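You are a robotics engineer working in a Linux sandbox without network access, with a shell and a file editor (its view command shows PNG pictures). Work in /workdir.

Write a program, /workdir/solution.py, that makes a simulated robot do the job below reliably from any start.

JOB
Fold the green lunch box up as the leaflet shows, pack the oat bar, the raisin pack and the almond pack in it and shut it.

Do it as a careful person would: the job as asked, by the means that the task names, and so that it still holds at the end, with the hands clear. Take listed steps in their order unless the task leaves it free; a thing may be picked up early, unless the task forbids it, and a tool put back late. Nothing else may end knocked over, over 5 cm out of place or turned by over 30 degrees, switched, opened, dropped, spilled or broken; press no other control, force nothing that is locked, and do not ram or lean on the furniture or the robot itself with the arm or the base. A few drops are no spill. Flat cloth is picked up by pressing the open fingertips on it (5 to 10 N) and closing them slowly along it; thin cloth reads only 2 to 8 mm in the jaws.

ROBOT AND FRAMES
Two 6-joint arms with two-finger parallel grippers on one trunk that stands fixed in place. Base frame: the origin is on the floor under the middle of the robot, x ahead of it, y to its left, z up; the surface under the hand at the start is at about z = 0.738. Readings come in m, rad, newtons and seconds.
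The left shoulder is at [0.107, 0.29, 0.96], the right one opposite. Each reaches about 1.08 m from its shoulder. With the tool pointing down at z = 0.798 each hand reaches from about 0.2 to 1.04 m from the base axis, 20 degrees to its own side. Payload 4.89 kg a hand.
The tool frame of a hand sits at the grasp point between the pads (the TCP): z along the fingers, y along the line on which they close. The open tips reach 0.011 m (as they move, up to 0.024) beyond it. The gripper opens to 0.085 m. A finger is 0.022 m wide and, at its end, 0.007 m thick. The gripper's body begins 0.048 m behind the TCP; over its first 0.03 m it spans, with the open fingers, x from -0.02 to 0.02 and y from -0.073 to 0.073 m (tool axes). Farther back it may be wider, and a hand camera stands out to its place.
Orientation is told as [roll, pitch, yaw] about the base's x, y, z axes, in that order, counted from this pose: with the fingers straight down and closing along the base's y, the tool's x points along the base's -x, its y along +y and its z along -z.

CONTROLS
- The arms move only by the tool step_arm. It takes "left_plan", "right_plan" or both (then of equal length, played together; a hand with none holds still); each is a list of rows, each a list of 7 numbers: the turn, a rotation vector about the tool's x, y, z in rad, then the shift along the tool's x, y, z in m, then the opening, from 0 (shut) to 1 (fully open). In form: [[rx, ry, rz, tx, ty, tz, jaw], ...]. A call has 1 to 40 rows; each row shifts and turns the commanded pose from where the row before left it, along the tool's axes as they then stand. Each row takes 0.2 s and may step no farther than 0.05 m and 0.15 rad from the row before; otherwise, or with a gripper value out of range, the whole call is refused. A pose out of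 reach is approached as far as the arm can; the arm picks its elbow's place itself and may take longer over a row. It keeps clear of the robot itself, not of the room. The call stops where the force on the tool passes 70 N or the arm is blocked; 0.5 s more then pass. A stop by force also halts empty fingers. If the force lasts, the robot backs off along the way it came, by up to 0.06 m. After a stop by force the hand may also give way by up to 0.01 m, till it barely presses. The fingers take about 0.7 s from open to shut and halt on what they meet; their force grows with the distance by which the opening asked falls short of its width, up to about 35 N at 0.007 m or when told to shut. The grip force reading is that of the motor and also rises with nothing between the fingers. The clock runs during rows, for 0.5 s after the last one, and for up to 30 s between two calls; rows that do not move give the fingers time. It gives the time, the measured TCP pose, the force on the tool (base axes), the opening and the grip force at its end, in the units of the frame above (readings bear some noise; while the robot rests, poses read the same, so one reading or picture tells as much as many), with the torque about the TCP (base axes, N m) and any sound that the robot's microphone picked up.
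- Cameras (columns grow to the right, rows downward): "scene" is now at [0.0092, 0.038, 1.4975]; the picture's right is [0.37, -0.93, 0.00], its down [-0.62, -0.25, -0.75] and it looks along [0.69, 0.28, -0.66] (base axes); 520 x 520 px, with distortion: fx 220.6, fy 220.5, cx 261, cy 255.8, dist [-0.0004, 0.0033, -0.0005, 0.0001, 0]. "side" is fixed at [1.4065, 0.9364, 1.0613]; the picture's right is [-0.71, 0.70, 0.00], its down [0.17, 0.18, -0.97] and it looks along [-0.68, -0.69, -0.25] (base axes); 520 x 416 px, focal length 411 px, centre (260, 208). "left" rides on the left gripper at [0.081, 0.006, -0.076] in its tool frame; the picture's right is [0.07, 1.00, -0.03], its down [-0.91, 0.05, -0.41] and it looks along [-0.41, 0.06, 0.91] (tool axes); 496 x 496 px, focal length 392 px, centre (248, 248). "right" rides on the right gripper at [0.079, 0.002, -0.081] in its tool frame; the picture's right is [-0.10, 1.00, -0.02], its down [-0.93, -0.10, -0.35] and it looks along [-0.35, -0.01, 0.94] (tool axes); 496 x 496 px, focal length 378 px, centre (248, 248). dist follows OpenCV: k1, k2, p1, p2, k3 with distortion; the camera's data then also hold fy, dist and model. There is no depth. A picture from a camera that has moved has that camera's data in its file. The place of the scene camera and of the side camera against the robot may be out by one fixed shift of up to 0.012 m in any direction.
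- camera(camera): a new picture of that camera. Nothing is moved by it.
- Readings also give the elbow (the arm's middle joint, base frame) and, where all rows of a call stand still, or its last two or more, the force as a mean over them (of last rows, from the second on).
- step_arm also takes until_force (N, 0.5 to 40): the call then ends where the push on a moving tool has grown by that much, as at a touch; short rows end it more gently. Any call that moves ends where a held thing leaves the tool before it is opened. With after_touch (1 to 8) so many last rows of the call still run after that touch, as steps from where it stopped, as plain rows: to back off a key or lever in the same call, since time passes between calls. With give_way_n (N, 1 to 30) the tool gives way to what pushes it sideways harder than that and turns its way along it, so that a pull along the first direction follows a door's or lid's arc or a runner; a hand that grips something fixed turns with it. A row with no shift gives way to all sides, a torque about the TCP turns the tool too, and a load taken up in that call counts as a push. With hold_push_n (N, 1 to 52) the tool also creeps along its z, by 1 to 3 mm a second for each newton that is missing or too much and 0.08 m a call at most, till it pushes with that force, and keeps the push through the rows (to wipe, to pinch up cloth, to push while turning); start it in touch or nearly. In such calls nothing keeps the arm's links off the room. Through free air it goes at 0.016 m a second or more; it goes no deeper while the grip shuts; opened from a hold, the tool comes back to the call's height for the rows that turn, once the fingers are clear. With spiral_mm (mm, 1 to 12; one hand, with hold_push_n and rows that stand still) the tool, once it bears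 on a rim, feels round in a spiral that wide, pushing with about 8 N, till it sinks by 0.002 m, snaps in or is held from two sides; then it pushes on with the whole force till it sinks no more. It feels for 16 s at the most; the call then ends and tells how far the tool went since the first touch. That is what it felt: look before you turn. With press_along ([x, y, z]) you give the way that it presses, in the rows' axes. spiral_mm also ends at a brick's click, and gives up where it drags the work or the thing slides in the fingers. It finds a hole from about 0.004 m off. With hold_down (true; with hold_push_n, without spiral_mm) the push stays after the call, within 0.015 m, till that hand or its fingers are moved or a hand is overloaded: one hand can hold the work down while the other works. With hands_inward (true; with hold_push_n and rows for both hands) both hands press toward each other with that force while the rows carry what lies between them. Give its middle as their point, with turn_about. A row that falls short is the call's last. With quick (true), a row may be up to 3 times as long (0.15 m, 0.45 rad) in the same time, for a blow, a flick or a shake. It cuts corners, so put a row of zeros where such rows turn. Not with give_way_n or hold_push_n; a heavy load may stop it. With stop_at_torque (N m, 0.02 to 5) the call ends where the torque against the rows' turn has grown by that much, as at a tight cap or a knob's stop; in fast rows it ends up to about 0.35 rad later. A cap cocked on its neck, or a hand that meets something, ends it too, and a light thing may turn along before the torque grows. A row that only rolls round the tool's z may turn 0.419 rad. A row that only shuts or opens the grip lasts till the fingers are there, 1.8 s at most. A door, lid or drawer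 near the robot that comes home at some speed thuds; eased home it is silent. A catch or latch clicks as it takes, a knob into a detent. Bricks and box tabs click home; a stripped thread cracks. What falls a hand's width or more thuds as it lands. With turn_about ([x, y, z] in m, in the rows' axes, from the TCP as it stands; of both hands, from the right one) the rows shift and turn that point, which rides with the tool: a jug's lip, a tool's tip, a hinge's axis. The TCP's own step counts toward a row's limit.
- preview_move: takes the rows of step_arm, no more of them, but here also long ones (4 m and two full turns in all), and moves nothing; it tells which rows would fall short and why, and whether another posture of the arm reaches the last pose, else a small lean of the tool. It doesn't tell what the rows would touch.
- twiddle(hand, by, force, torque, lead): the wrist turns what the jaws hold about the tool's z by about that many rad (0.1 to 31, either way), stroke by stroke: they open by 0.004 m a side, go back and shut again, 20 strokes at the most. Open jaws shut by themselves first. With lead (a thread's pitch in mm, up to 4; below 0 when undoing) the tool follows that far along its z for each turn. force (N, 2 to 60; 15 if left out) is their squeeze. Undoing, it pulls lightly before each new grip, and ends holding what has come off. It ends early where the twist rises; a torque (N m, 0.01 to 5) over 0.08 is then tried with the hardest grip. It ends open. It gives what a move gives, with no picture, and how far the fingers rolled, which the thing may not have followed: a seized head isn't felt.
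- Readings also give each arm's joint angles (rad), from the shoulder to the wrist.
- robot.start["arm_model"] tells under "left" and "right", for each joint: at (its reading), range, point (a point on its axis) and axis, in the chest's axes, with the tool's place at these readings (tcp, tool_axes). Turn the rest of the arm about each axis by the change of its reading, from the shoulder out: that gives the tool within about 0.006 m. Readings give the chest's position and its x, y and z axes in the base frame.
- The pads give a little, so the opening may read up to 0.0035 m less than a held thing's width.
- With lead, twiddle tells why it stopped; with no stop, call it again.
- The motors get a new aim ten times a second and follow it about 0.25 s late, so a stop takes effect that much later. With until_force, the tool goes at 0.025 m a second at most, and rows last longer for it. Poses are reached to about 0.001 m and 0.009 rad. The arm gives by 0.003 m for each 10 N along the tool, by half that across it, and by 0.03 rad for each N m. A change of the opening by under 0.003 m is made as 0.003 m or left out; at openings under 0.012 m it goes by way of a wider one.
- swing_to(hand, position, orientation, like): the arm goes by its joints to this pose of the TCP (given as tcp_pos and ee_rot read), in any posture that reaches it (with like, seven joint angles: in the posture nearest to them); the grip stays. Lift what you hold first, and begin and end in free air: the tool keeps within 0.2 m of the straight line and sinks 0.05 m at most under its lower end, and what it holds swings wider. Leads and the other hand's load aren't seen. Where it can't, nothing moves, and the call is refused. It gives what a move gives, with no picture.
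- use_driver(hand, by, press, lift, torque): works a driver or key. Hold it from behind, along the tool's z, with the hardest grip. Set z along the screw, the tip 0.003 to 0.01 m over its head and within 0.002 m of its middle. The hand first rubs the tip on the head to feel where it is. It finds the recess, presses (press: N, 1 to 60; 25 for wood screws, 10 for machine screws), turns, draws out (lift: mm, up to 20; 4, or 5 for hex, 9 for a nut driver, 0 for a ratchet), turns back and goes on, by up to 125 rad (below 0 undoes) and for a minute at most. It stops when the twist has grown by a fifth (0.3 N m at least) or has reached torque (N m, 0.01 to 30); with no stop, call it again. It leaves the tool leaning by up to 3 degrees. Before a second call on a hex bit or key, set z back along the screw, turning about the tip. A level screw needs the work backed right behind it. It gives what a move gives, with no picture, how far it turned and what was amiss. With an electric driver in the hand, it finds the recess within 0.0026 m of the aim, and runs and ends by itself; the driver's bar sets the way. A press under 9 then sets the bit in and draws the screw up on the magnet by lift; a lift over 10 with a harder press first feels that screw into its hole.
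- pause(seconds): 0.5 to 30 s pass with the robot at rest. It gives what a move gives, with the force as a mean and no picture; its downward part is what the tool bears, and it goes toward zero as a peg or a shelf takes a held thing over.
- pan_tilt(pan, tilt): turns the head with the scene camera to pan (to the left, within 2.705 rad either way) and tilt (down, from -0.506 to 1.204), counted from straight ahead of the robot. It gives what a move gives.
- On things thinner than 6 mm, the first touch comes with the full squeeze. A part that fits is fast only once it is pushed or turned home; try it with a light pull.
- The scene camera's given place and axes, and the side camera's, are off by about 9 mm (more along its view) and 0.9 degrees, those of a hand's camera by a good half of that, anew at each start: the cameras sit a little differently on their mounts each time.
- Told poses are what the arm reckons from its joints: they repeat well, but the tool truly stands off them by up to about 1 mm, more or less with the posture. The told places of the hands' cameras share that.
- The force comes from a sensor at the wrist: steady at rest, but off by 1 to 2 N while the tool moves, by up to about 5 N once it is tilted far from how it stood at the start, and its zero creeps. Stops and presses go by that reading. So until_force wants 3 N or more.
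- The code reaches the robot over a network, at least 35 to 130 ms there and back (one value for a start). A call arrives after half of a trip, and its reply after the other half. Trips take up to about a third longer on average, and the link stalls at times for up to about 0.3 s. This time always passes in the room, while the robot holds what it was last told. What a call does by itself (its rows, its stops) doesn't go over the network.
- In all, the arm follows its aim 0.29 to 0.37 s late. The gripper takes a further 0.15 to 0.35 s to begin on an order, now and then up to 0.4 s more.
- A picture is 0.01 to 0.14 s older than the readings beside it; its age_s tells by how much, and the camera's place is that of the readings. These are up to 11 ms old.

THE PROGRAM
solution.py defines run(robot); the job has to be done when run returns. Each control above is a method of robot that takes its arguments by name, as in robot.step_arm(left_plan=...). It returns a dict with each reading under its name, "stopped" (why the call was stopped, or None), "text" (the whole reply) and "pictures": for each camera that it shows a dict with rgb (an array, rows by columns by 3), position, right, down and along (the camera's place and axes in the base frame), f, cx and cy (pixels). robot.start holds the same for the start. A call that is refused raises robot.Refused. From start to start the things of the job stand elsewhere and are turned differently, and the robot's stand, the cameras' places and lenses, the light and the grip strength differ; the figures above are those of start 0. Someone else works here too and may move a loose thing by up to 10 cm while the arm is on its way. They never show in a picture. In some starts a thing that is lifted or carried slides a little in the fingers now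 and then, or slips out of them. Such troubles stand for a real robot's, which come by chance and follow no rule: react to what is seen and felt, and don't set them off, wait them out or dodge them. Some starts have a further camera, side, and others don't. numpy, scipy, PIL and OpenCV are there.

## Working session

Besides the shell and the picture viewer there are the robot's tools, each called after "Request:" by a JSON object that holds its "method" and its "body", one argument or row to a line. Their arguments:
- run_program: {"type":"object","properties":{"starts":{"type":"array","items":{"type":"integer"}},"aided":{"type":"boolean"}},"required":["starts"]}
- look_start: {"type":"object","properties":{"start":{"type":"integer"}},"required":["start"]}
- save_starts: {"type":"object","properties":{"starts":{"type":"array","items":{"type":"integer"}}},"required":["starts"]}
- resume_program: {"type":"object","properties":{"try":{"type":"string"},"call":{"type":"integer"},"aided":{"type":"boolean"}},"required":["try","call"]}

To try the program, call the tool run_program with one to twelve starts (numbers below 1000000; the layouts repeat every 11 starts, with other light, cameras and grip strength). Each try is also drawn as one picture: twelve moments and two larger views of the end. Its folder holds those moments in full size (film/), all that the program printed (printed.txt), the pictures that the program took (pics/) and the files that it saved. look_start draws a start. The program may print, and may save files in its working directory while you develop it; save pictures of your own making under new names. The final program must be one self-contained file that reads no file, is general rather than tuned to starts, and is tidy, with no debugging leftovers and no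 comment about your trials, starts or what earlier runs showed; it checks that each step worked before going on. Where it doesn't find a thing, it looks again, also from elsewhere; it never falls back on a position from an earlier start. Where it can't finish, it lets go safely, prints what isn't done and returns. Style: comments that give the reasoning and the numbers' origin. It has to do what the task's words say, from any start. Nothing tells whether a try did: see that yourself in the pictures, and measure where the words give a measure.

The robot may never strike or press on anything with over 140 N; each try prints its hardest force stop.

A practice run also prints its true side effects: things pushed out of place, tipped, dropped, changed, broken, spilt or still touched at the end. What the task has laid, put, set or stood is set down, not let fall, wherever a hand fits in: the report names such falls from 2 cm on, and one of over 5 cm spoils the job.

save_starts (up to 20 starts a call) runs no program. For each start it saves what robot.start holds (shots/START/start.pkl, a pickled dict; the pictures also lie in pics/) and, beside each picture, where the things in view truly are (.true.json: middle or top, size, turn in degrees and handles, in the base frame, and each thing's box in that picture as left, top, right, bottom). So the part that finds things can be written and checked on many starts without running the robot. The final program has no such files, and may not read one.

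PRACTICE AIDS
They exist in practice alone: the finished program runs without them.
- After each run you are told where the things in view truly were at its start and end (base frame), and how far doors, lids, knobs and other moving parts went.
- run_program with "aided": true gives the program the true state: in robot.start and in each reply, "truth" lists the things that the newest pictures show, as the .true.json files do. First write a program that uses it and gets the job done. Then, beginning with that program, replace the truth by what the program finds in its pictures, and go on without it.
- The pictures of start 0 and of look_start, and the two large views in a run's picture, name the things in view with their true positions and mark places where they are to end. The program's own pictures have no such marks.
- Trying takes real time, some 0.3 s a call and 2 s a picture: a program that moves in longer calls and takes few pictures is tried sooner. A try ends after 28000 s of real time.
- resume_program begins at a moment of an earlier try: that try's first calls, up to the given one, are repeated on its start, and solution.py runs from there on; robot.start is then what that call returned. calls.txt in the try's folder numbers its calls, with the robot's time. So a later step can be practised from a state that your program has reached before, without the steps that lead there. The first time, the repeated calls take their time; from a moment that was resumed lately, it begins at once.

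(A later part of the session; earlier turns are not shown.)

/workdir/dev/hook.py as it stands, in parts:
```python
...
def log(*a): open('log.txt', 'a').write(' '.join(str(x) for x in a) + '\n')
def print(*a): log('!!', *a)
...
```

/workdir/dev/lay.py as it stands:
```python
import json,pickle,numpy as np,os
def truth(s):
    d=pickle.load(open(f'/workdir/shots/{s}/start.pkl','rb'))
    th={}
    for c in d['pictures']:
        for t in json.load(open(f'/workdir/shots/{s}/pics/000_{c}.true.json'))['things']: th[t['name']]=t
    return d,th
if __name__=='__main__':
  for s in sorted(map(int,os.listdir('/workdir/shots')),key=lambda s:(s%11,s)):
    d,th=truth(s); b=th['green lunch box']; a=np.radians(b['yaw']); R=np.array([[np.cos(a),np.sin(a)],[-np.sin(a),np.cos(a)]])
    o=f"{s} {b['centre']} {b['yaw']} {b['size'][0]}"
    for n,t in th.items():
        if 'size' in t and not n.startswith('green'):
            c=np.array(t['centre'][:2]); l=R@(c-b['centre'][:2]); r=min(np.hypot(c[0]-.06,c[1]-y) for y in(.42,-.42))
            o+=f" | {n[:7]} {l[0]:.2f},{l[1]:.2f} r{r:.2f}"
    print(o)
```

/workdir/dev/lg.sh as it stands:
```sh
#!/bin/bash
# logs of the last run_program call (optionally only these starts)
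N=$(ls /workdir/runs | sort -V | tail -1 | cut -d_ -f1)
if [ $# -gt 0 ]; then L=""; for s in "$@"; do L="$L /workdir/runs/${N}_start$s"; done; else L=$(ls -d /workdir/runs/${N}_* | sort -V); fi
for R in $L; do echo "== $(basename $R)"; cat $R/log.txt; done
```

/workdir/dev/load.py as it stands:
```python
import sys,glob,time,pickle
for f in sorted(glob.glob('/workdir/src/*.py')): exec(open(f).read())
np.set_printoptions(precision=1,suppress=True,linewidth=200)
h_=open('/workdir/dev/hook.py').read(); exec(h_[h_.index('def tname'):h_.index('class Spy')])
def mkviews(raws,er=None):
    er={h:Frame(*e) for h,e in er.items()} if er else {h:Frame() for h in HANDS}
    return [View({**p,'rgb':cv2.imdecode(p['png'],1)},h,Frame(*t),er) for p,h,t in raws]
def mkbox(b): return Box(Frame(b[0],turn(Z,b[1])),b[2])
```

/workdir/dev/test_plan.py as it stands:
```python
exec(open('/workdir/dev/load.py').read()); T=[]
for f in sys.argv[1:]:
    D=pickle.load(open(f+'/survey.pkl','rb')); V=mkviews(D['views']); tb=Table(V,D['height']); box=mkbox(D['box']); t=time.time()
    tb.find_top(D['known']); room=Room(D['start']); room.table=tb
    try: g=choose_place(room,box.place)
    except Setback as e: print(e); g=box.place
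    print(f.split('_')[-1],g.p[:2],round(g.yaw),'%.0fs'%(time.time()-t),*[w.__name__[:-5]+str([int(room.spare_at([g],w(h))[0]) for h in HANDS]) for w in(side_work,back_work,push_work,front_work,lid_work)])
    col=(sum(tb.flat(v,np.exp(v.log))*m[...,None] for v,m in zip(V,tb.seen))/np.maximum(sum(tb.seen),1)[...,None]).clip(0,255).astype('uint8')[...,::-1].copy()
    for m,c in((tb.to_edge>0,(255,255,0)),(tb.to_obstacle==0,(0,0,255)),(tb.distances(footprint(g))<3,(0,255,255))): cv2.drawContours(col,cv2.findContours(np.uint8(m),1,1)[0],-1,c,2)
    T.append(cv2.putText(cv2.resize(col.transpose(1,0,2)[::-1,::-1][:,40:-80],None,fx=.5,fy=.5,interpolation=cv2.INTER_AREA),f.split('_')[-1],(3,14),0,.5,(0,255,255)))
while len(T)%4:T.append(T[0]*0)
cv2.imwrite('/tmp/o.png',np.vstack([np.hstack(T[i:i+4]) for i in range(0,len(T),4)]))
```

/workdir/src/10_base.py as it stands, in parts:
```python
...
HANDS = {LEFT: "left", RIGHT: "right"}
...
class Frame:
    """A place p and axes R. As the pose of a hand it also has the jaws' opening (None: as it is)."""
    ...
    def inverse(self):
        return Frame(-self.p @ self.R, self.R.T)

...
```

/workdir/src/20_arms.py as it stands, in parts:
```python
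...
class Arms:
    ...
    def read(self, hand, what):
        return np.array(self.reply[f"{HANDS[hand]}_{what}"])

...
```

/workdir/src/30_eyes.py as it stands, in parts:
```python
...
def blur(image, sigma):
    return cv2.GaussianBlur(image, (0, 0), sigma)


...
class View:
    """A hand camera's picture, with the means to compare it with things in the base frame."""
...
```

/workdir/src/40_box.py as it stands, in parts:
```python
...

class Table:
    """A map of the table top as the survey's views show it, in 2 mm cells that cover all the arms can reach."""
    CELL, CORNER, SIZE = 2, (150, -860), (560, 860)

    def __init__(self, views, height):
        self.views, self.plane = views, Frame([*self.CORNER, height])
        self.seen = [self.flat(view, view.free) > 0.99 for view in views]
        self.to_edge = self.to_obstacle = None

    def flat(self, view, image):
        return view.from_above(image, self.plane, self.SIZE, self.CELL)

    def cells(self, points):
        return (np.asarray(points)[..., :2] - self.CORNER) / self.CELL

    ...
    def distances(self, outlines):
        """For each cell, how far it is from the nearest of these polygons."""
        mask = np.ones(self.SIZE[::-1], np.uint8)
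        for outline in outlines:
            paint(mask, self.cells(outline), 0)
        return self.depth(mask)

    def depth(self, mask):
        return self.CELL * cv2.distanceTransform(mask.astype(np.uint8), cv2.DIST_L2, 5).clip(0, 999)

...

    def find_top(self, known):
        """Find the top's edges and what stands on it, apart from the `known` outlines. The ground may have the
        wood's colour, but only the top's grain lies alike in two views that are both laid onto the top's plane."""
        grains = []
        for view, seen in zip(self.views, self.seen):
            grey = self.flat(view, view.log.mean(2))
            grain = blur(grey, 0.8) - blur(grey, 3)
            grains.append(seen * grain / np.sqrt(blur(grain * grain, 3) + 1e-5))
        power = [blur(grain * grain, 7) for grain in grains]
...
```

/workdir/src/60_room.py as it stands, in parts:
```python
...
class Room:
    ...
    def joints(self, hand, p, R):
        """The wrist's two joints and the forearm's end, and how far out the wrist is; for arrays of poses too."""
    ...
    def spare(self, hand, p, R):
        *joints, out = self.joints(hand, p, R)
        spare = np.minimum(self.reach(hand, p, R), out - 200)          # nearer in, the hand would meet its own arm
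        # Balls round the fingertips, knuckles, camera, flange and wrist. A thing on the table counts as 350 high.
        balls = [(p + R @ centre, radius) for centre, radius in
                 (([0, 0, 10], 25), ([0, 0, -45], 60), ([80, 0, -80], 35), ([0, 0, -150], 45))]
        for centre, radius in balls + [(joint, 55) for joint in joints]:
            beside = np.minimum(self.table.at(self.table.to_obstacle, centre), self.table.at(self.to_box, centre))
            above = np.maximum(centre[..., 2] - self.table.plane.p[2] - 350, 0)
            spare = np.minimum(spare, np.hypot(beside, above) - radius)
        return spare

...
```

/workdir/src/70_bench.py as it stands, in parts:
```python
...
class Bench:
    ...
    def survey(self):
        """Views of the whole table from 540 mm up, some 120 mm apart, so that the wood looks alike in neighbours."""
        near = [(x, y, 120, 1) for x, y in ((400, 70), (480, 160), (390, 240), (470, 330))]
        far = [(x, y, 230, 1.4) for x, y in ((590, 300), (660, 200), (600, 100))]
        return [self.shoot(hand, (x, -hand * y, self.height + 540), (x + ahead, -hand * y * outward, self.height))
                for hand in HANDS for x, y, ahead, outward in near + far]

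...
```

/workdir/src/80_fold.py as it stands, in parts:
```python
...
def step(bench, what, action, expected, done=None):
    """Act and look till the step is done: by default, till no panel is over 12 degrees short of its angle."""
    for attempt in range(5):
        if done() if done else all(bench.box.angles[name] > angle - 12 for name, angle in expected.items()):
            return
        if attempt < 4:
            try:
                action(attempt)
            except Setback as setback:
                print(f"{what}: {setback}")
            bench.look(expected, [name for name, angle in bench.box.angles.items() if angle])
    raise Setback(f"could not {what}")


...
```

```bash
cd /workdir && dev/lg.sh
```

```text
== 039_start0
place [530.  -60.  737.2] -90 [[140, 48], [6, 60], [35, 11], [270, 215], [144, 207]] [0.738, 0.741]
45 pick right jaw 34.1 w 37.6 F 14 [0.056, 0.038, 0.015]
50 rai box 416,450,16 yaw 148 s0.97 q0.96 err 1,-3 tilt 0
104 fit8 q0.98 mv 5,0,-0 err 0,0,-0 
^^^^^^^^^^^^^^^^^^^^^^
  File "solution.py", line 998, in look
    box, quality = fit_box(views, self.box, bent, expected, calibrate)
                   ~~~~~~~^^^^^^^^^^^^^^^^^^^^^^^^^^^^^^^^^^^^^^^^^^^^
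  File "solution.py", line 1567, in fit_box
    b, q = _fit(views, box, loose, expected, calibrate); t = true_box(b.place.p[2])
           ~~~~^^^^^^^^^^^^^^^^^^^^^^^^^^^^^^^^^^^^^^^^
  File "solution.py", line 463, in fit_box
    before, start = (np.r_[box.place.p[:2], box.place.yaw, [angles[name] for name in loose], [0] * 12 * calibrate]
    ^^^^^^^^^^^^^
  File "solution.py", line 463, in <genexpr>
    before, start = (np.r_[box.place.p[:2], box.place.yaw, [angles[name] for name in loose], [0] * 12 * calibrate]
                                                                                             ~~~~~~~~~^~~~~~~~~~~
TypeError: can't multiply sequence by non-int of type 'list'

end 123 calls 270.1 s; real 357 cpu 25
== 039_start2
place [ 560. -195.  733.] -80 [[30, 64], [-55, 42], [-55, 35], [197, 141], [52, 138]] [0.733, 0.736]
   >> 37 ['left hand out of reach, approached as far as the arm can: row 17 (row 17: the arm would meet the other arm; sh', 'stopped in row 18 (left hand): the force on the tool passed its limit at 106 N (the readings are from after th']
!! set the almond pack aside: the arm stopped: stopped in row 18 (left hand): the force on the tool passed its limit at 106 N (the readings are from after the stop) (hand on the other arm); the commanded pose is now the measured one
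40 alm box -268,23,16 yaw -61 s0.90 q0.95 err 4,2 tilt 0
   >> 42 ['stopped in row 19 (right hand): the force on the tool passed its limit at 103 N (the readings are from after t']
!! set the almond pack aside: the arm stopped: stopped in row 19 (right hand): the force on the tool passed its limit at 103 N (the readings are from after the stop) (hand on the other arm); the commanded pose is now the measured one
45 alm box -268,22,16 yaw -61 s0.90 q0.95 err 4,1 tilt 0
   >> 47 ['left hand out of reach, approached as far as the arm can: row 21 (row 21: the arm would meet the other arm; sh']
!! set the almond pack aside: the arm stopped: out of reach
   >> 48 ['stopped in row 3 (right hand): the force on the tool passed its limit at 97 N (the readings are from after the']
!! Giving up, as the arm stopped: stopped in row 3 (right hand): the force on the tool passed its limit at 97 N (the readings are from after the stop) (hand on the other arm); the commanded pose is now the measured one. Not done: lay the blank out, fold the front and back wall up, fold the ears in, raise the side walls, roll the inner walls in, fold the lid's wings and flap, pack the snacks, shut the lid.
end 49 calls 111.5 s; real 134 cpu 17
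== 039_start3
35 fit3 q0.98 mv 3,-2,1 err 3,-9,0 
place [ 575.  -255.   735.6] -70 [[-29, 77], [-57, 8], [-55, 2], [118, 107], [13, 63]] [0.735, 0.739]
!! set the raisin pack aside: the fingers shut without the raisin pack
47 rai box -279,83,16 yaw -177 s1.10 q0.97 err 8,-5 tilt 0
55 pick left jaw 39.3 w 42.4 F 17 [0.062, 0.043, 0.017]
   >> 59 ['left hand out of reach, approached as far as the arm can: row 6 (row 6: the arm would meet the other arm; shor']
!! Giving up, as the arm stopped: out of reach. Not done: lay the blank out, fold the front and back wall up, fold the ears in, raise the side walls, roll the inner walls in, fold the lid's wings and flap, pack the snacks, shut the lid.
   >> 60 ['left hand out of reach, approached as far as the arm can: row 1 (row 1: the arm would meet the other arm; shor']
Traceback (most recent call last):
  File "solution.py", line 1597, in run
    try: _run(SPY)
         ~~~~^^^^^
  File "solution.py", line 1527, in run
    bench.rest(hand)
    ~~~~~~~~~~^^^^^^
  File "solution.py", line 958, in rest
    self.travel(hand, pose)
    ~~~~~~~~~~~^^^^^^^^^^^^
  File "solution.py", line 952, in travel
    self.arms.move(hand, self.way_to(hand, pose), step=45)
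    ~~~~~~~~~~~~~~^^^^^^^^^^^^^^^^^^^^^^^^^^^^^^^^^^^^^^^^
  File "solution.py", line 208, in move
    return self.move_together({hand: poses}, **options)
           ~~~~~~~~~~~~~~~~~~^^^^^^^^^^^^^^^^^^^^^^^^^^
  File "solution.py", line 234, in move_together
    raise Setback(f"the arm stopped: {stopped or 'out of reach'}")
<run_path>.Setback: the arm stopped: out of reach

end 60 calls 115.2 s; real 123 cpu 13
== 039_start8
36 fit3 q0.98 mv 1,-3,1 err 7,-8,-0 
place [695.  210.  731.4] -90 [[-55, -55], [-53, -212], [-55, -179], [-26, -41], [-35, -63]] [0.731, 0.734]
46 pick left jaw 28.0 w 31.2 F 17 [0.085, 0.032, 0.015]
51 oat box 395,112,16 yaw 144 s0.99 q0.96 err -3,6 tilt 0
53 fit1 q0.99 mv -7,-2,1 err 0,-10,1 
61 fit2 q0.98 mv 66,32,21 err 3,-9,0 
61 fit2 q0.98 mv -5,-6,-5 err 3,-9,0 
63 fit1 q0.99 mv -5,-2,1 err -2,-10,1 
71 fit2 q0.98 mv 43,8,13 err 1,-9,-0 
71 fit2 q0.98 mv 0,-2,-2 err 1,-9,-0 
73 fit1 q0.99 mv -7,-4,-3 err -6,-12,-3 
81 fit2 q0.98 mv 44,-1,15 err -2,-9,0 
81 fit2 q0.98 mv -2,-3,-3 err -2,-9,-0 
94 fit8 q0.98 mv 1,9,-0 err -1,-0,-0 
   >> 95 ['stopped in row 18 (right hand): the arm was blocked (forearm on something outside); the commanded pose is now ']
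!! lift the flap: the arm stopped: stopped in row 18 (right hand): the arm was blocked (forearm on something outside); the commanded pose is now the measured one
^^^^^^^^^^^^^^^^^^^^^^
  File "solution.py", line 998, in look
    box, quality = fit_box(views, self.box, bent, expected, calibrate)
                   ~~~~~~~^^^^^^^^^^^^^^^^^^^^^^^^^^^^^^^^^^^^^^^^^^^^
  File "solution.py", line 1567, in fit_box
    b, q = _fit(views, box, loose, expected, calibrate); t = true_box(b.place.p[2])
           ~~~~^^^^^^^^^^^^^^^^^^^^^^^^^^^^^^^^^^^^^^^^
  File "solution.py", line 463, in fit_box
    before, start = (np.r_[box.place.p[:2], box.place.yaw, [angles[name] for name in loose], [0] * 12 * calibrate]
    ^^^^^^^^^^^^^
  File "solution.py", line 463, in <genexpr>
    before, start = (np.r_[box.place.p[:2], box.place.yaw, [angles[name] for name in loose], [0] * 12 * calibrate]
                                                                                             ~~~~~~~~~^~~~~~~~~~~
TypeError: can't multiply sequence by non-int of type 'list'

end 101 calls 214.9 s; real 259 cpu 21
```

```bash
cd /workdir
sed -i 's/bench.look(expected, \[name for name, angle in bench.box.angles.items() if angle\])/bench.look(expected)/' src/80_fold.py; python3 dev/test_plan.py runs/039_*; sed -n '36,47p' runs/039_start3/calls.txt | cut -c1-130; python3 - <<'E'
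import sys; sys.path.insert(0,'/workdir/dev')
from lay import *
for s in range(11): d,_=truth(s); print(s,np.round(d['left_tcp_pos'],2),np.round(d['right_tcp_pos'],2),end=' | ')
E
```

```text
start0 [530. -60.] -90 2s side[140, 48] back[6, 60] push[35, 11] front[270, 215] lid[144, 207]
start2 [ 560. -195.] -80 2s side[30, 64] back[-55, 42] push[-55, 35] front[197, 141] lid[52, 138]
start3 [ 575. -255.] -70 2s side[-29, 77] back[-57, 8] push[-55, 2] front[118, 107] lid[13, 63]
start8 [695. 210.] -90 2s side[-55, -55] back[-53, -212] push[-55, -179] front[-26, -41] lid[-35, -63]
36 68.0 s step_arm
37 68.1 s camera
38 69.4 s step_arm
39 73.2 s step_arm
40 74.5 s step_arm
41 75.7 s step_arm
42 77.3 s step_arm
43 78.4 s step_arm
44 79.4 s step_arm
45 81.0 s step_arm
46 85.2 s step_arm
47 85.3 s camera
0 [0.48 0.43 0.98] [ 0.56 -0.01  1.01] | 1 [0.41 0.5  1.06] [0.47 0.08 1.  ] | 2 [ 0.63 -0.03  1.  ] [ 0.45 -0.54  1.06] | 3 [ 0.56 -0.    1.03] [ 0.56 -0.56  0.99] | 4 [0.45 0.46 1.06] [0.47 0.03 1.  ] | 5 [0.52 0.51 0.97] [ 0.56 -0.02  0.99] | 6 [0.53 0.56 1.  ] [ 0.59 -0.05  1.02] | 7 [0.46 0.43 1.  ] [ 0.56 -0.04  1.01] | 8 [0.57 0.56 1.03] [ 0.56 -0.    1.05] | 9 [0.62 0.33 0.97] [ 0.6  -0.15  1.05] | 10 [0.38 0.48 0.99] [0.56 0.05 1.02] | 
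```

View /tmp/o.png

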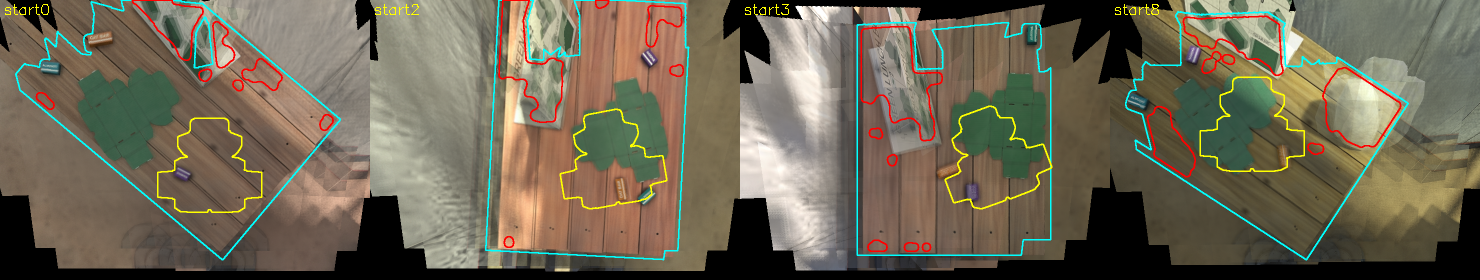

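```bash
cd /workdir && cat > /tmp/w.py <<'E'
exec(open('/workdir/dev/load.py').read()); T=[]
sys.path.insert(0,'/workdir/dev'); from lay import truth
def old(s):
    d,th=truth(s); D=pickle.load(open(f'runs/034_start{s}/survey.pkl','rb')); er={h:Frame() for h in HANDS}
    mt={h:Frame(1000*np.array(d[c+'_tcp_pos']),np.diag([-1.,1,-1])).inverse()@View(d['pictures'][c],h,Frame(),er).told for h,c in HANDS.items()}
    return Table([View(p,h,View(p,h,Frame(),er).told@mt[h].inverse(),er) for h,p,_ in D],th['green lunch box']['foot_top_z'][0]*1000)
def new(f): D=pickle.load(open(f+'/survey.pkl','rb')); return Table(mkviews(D['views']),D['height'])
for tb in [new(f) for f in sorted(glob.glob('runs/03[89]*'))]+[old(s) for s in(9,14,26)]:
    tb.find_top([]); good=(tb.to_edge>20)&(tb.to_obstacle>10); W=[blur(tb.flat(v,v.log[...,0]-v.log[...,2]),1.5) for v in tb.views]
    med={h:np.percentile(np.concatenate([w[good&m] for w,m,v in zip(W,tb.seen,tb.views) if v.hand==h]),60) for h in HANDS}; print(np.round(list(med.values()),2),end='')
    w=np.max([np.where(m,w-med[v.hand],-9) for w,m,v in zip(W,tb.seen,tb.views)],0)
    col=cv2.applyColorMap(((w+.6)/.8*255).clip(0,255).astype('uint8'),cv2.COLORMAP_TURBO)
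    T.append(cv2.resize(col.transpose(1,0,2)[::-1,::-1][:,40:-80],None,fx=.5,fy=.5,interpolation=cv2.INTER_AREA))
cv2.imwrite('/tmp/o.png',np.vstack([np.hstack(T[i:i+4]) for i in range(0,len(T),4)]))
E
python3 /tmp/w.py
```

```text
[0.5 0.4][0.4 0.4][0.6 0.6][0.4 0.4][0.5 0.5][0.3 0.5][0.5 0.5][0.6 0.5]
```

View /tmp/o.png

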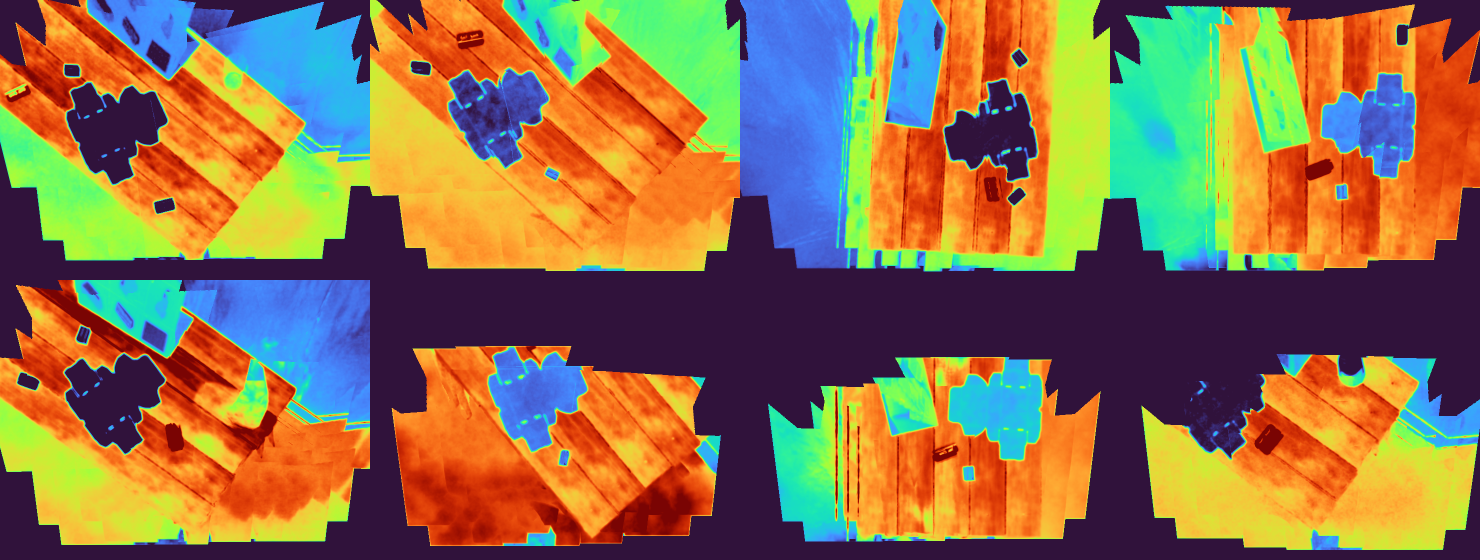

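```bash
cd /workdir && python3 - <<'E'
p='/workdir/src/40_box.py'; s=open(p).read()
a=s.index('    def find_top')
s=s[:a]+'''    def compare_views(self):
        """Laid onto the top's plane, two views show the same grain only on the top itself. Gives the cells where
        some pair of views agrees, where all pairs differ in brightness by over 6 %, and where any pair looked."""
        greys = [self.flat(view, view.log.mean(2)) for view in self.views]
        grains = [blur(grey, 0.8) - blur(grey, 3) for grey in greys]
        grains = [seen * grain / np.sqrt(blur(grain * grain, 3) + 1e-5) for grain, seen in zip(grains, self.seen)]
        power = [blur(grain * grain, 7) for grain in grains]
        agree, alike, judged = np.zeros((3, *self.SIZE[::-1]), bool)
        for i, view in enumerate(self.views):
            for j in range(max(0, i - 2), i):
                if self.views[j].hand == view.hand:          # one camera's errors are the same in both views
                    both = self.seen[i] & self.seen[j]
                    agree |= both & (blur(grains[i] * grains[j], 7) > 0.55 * np.sqrt(power[i] * power[j] + 0.01))
                    alike |= both & (blur(np.abs(blur(greys[i] - greys[j], 2)), 5) < 0.06)
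                    judged |= both
        return agree, judged & ~alike, judged

    def find_top(self, known):
        """Find the top's edges and what stands on it, apart from the `known` outlines."""
        agree, differ, judged = self.compare_views()
        to_known = self.distances(known)
        _, parts, sizes, _ = cv2.connectedComponentsWithStats(solid(agree | (to_known < 8), 17).astype(np.uint8))
        top = parts == 1 + np.argmax(sizes[1:, cv2.CC_STAT_AREA])

        # The ground may have the wood's colour, so the edges are those of the snuggest rectangle round the grain.
        rows, columns = np.indices(top.shape, np.float32)
        edge = top & (self.depth(top) < 4)

        def rectangle(angle):
            inside = np.any(self.seen, 0)
            for a in np.radians([angle, angle + 90]):
                along = columns * np.float32(np.cos(a)) + rows * np.float32(np.sin(a))
                inside &= (along >= along[edge].min()) & (along <= along[edge].max())
            return inside

        self.to_edge = self.depth(min(map(rectangle, range(90)), key=lambda inside: np.count_nonzero(inside & judged)))

        # Wood is warmer (red over blue) than most things by 0.2 or more. In deep shade or glare its grain gets lost,
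        # so a patch without grain counts as a thing only if it is partly pale or differs from view to view.
        warmth = []
        for view, seen in zip(self.views, self.seen):
            warm = blur(self.flat(view, view.log[..., 0] - view.log[..., 2]), 1.5)
            wood = seen & top & (to_known > 20)
            if wood.sum() > 5000:
                warmth.append(np.where(seen, warm - np.percentile(warm[wood], 60), -1))
        open_top = (self.to_edge > 25) & (to_known > 15)
        pale = solid(open_top & (np.max(warmth, 0) < -0.15), 9)
        parts = cv2.connectedComponents(np.uint8(pale | solid(open_top & judged & ~top, 25)))[1]
        things = np.isin(parts, parts[(parts > 0) & (pale | solid(differ, 17))])
        self.to_obstacle = self.depth(~things)


'''
s=s.replace('''class Table:''','''def solid(mask, width):
    """A mask without its parts that are narrower than so many cells."""
    return cv2.morphologyEx(np.uint8(mask), cv2.MORPH_OPEN, cv2.getStructuringElement(cv2.MORPH_ELLIPSE, (width, width))) > 0


class Table:''')
open(p,'w').write(s)
E
python3 dev/test_plan.py runs/03[89]_*
```

```text
start1 [530.  30.] -90 2s side[69, 115] back[48, 20] push[68, 44] front[239, 284] lid[193, 161]
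start0 [545. -60.] -90 2s side[150, 62] back[-6, 37] push[21, 63] front[284, 226] lid[133, 196]
start2 [ 500. -300.] -40 2s side[10, 60] back[27, 56] push[-39, 45] front[28, 127] lid[34, 164]
start3 [ 440. -270.] -50 2s side[134, 54] back[-18, 21] push[35, 88] front[107, 29] lid[100, 99]
start8 [620.  60.] -90 2s side[-55, -60] back[-49, -71] push[-21, -60] front[-44, -12] lid[-53, -35]
```

View /tmp/o.png

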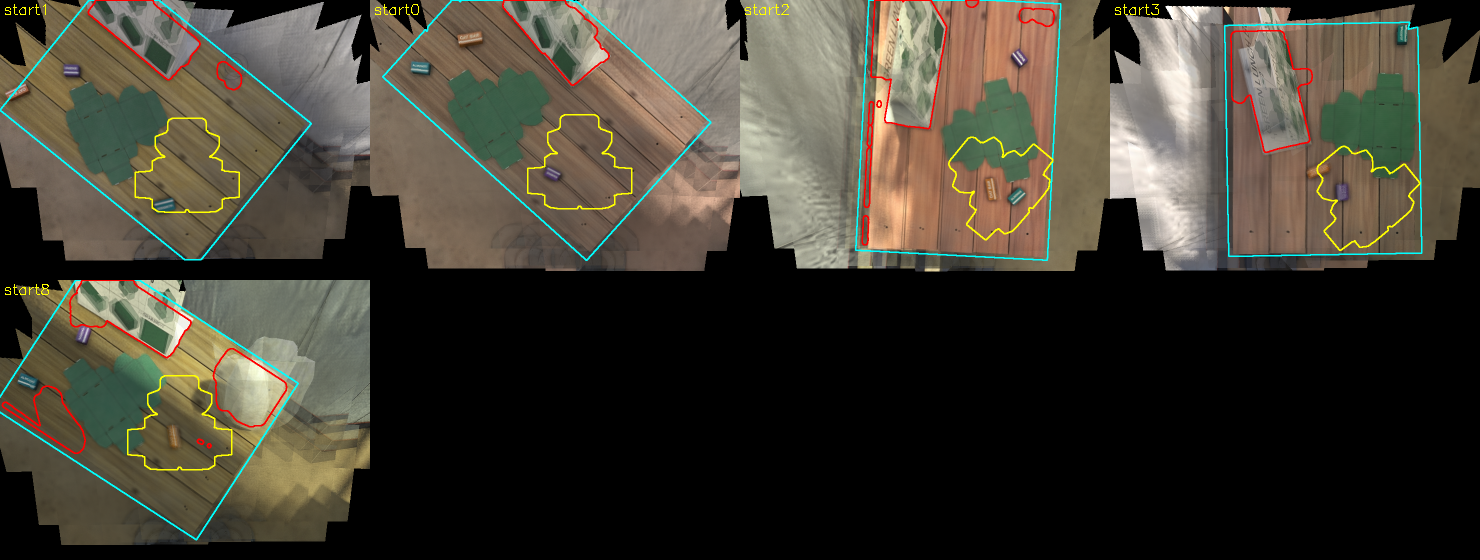

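```bash
cd /workdir && python3 - <<'E'
p='/workdir/src/40_box.py'; s=open(p).read()
a=s.index('        # Wood is warmer')
s=s[:a]+'''        # Deep shade and glare hide the grain too. So a patch without it counts as a thing only if it differs from
        # view to view or is partly pale; what is pale and joins it, as the foot of a stand, belongs to it.
        open_top = (self.to_edge > 30) & (to_known > 15)
        pale = solid(open_top & (self.warmth(top & open_top) < -0.15), 11)
        parts = cv2.connectedComponents(np.uint8(pale | solid(open_top & judged & ~top, 25)))[1]
        self.to_obstacle = self.depth(~np.isin(parts, parts[(parts > 0) & solid((pale | differ) & ~top, 15)]))

    def warmth(self, wood):
        """Red over blue against that of equally bright wood, at its highest in any view. Paper, glass and painted
        things fall short of the wood by 0.2 or more."""
        best = np.full(wood.shape, -1.0)
        for view, seen in zip(self.views, self.seen):
            red, green, blue = cv2.split(blur(self.flat(view, view.log), 1.5))
            if np.count_nonzero(seen & wood) > 5000:
                samples = np.c_[green[seen & wood], (red - blue)[seen & wood]]
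                curve = [np.median(part, 0) for part in np.array_split(samples[np.argsort(samples[:, 0])], 6)]
                best[seen] = np.maximum(best, red - blue - np.interp(green, *np.transpose(curve)))[seen]
        return best


'''
open(p,'w').write(s)
p='/workdir/src/60_room.py'; s=open(p).read()
s=s.replace('''        for centre, radius in balls + [(joint, 55) for joint in joints]:''','''        inward = (self.shoulders[hand] - joints[2]) * [1, 1, 0]
        forearm = [joints[2] + part * inward for part in (0.15, 0.3)]          # taken as level, though it mostly rises
        for centre, radius in balls + [(joint, 55) for joint in joints] + [(point, 42) for point in forearm]:''')
open(p,'w').write(s)
E
python3 dev/test_plan.py runs/03[89]_*
```

```text
start1 [530.  30.] -90 3s side[69, 115] back[48, 20] push[68, 47] front[239, 284] lid[193, 161]
start0 [545. -45.] -90 2s side[138, 71] back[0, 34] push[27, 59] front[291, 237] lid[142, 189]
start2 [ 545. -210.] -80 2s side[38, 48] back[-55, 81] push[-55, 61] front[192, 119] lid[51, 197]
start3 [ 500. -210.] -70 2s side[101, 52] back[-46, 72] push[-41, 74] front[194, 76] lid[92, 174]
start8 [485.  75.] -90 2s side[-30, -41] back[71, -55] push[-42, -55] front[172, 166] lid[159, 126]
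```

View /tmp/o.png

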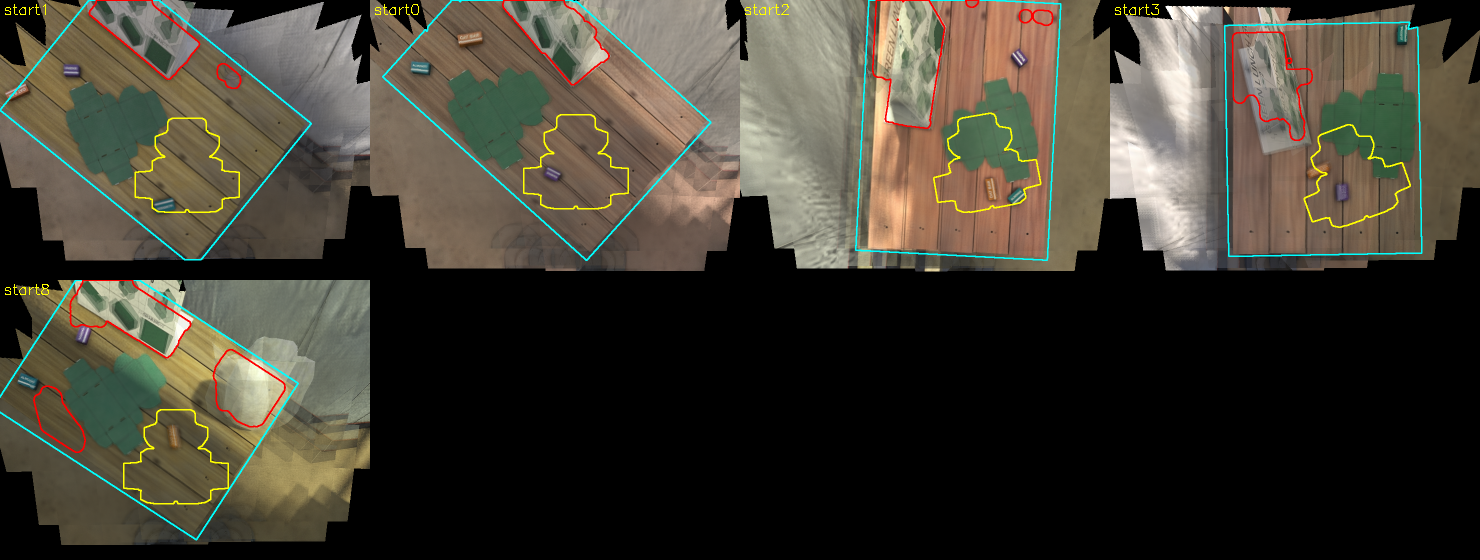

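```bash
cd /workdir && python3 - <<'E'
p='/workdir/src/40_box.py'; s=open(p).read()
a=s.index('        # The ground may have'); b=s.index('        # Deep shade')
s=s[:a]+'''        self.to_edge = self.depth(rectangle(top, judged) & np.any(self.seen, 0))

'''+s[b:]
s=s.replace("sizes[1:, cv2.CC_STAT_AREA])\n\n","sizes[1:, cv2.CC_STAT_AREA])\n")
s=s.replace('''class Table:''','''def rectangle(mask, judged):
    """The rectangle that holds the most of a mask and the least of the other judged cells. Its sides are found
    strip by strip: each ends where less than a third of the strips beyond would be mask."""
    rows, columns = np.indices(mask.shape, np.float32)
    worth, options = np.where(mask, 2, -1 * judged), []
    for angle in range(90):
        inside = np.ones_like(mask)
        for a in np.radians([angle, angle + 90]):
            strip = (columns * np.float32(np.cos(a)) + rows * np.float32(np.sin(a)) + mask.shape[1]).astype(int)
            total = np.cumsum(np.bincount(strip[inside], worth[inside]))
            end = np.argmax(total - np.minimum.accumulate(total))
            inside &= (strip > np.argmin(total[:end + 1])) & (strip <= end)
        options.append(inside)
    return max(options, key=lambda inside: worth[inside].sum())


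class Table:''')
s=s.replace('''                curve = [np.median(part, 0) for part in np.array_split(samples[np.argsort(samples[:, 0])], 6)]
                best[seen] = np.maximum(best, red - blue - np.interp(green, *np.transpose(curve)))[seen]''','''                light, warm = np.transpose([np.percentile(part, 60, axis=0)
                                            for part in np.array_split(samples[np.argsort(samples[:, 0])], 4)])
                best[seen] = np.maximum(best, red - blue - np.interp(green, light, np.maximum.accumulate(warm)))[seen]''')
open(p,'w').write(s)
E
python3 dev/test_plan.py runs/03[89]_*
```

```text
start1 [530.  30.] -90 3s side[69, 115] back[48, 20] push[68, 45] front[239, 284] lid[193, 161]
start0 [560. -15.] -100 3s side[132, 115] back[-23, 35] push[-11, 76] front[277, 294] lid[137, 173]
start2 [ 530. -195.] -70 3s side[115, 82] back[-55, 65] push[-40, 43] front[194, 113] lid[84, 197]
start3 [ 440. -255.] -50 2s side[148, 52] back[-19, 6] push[39, 74] front[122, 30] lid[113, 104]
start8 [500.  30.] -70 2s side[19, 107] back[81, 0] push[-50, 3] front[274, 212] lid[192, 166]
```

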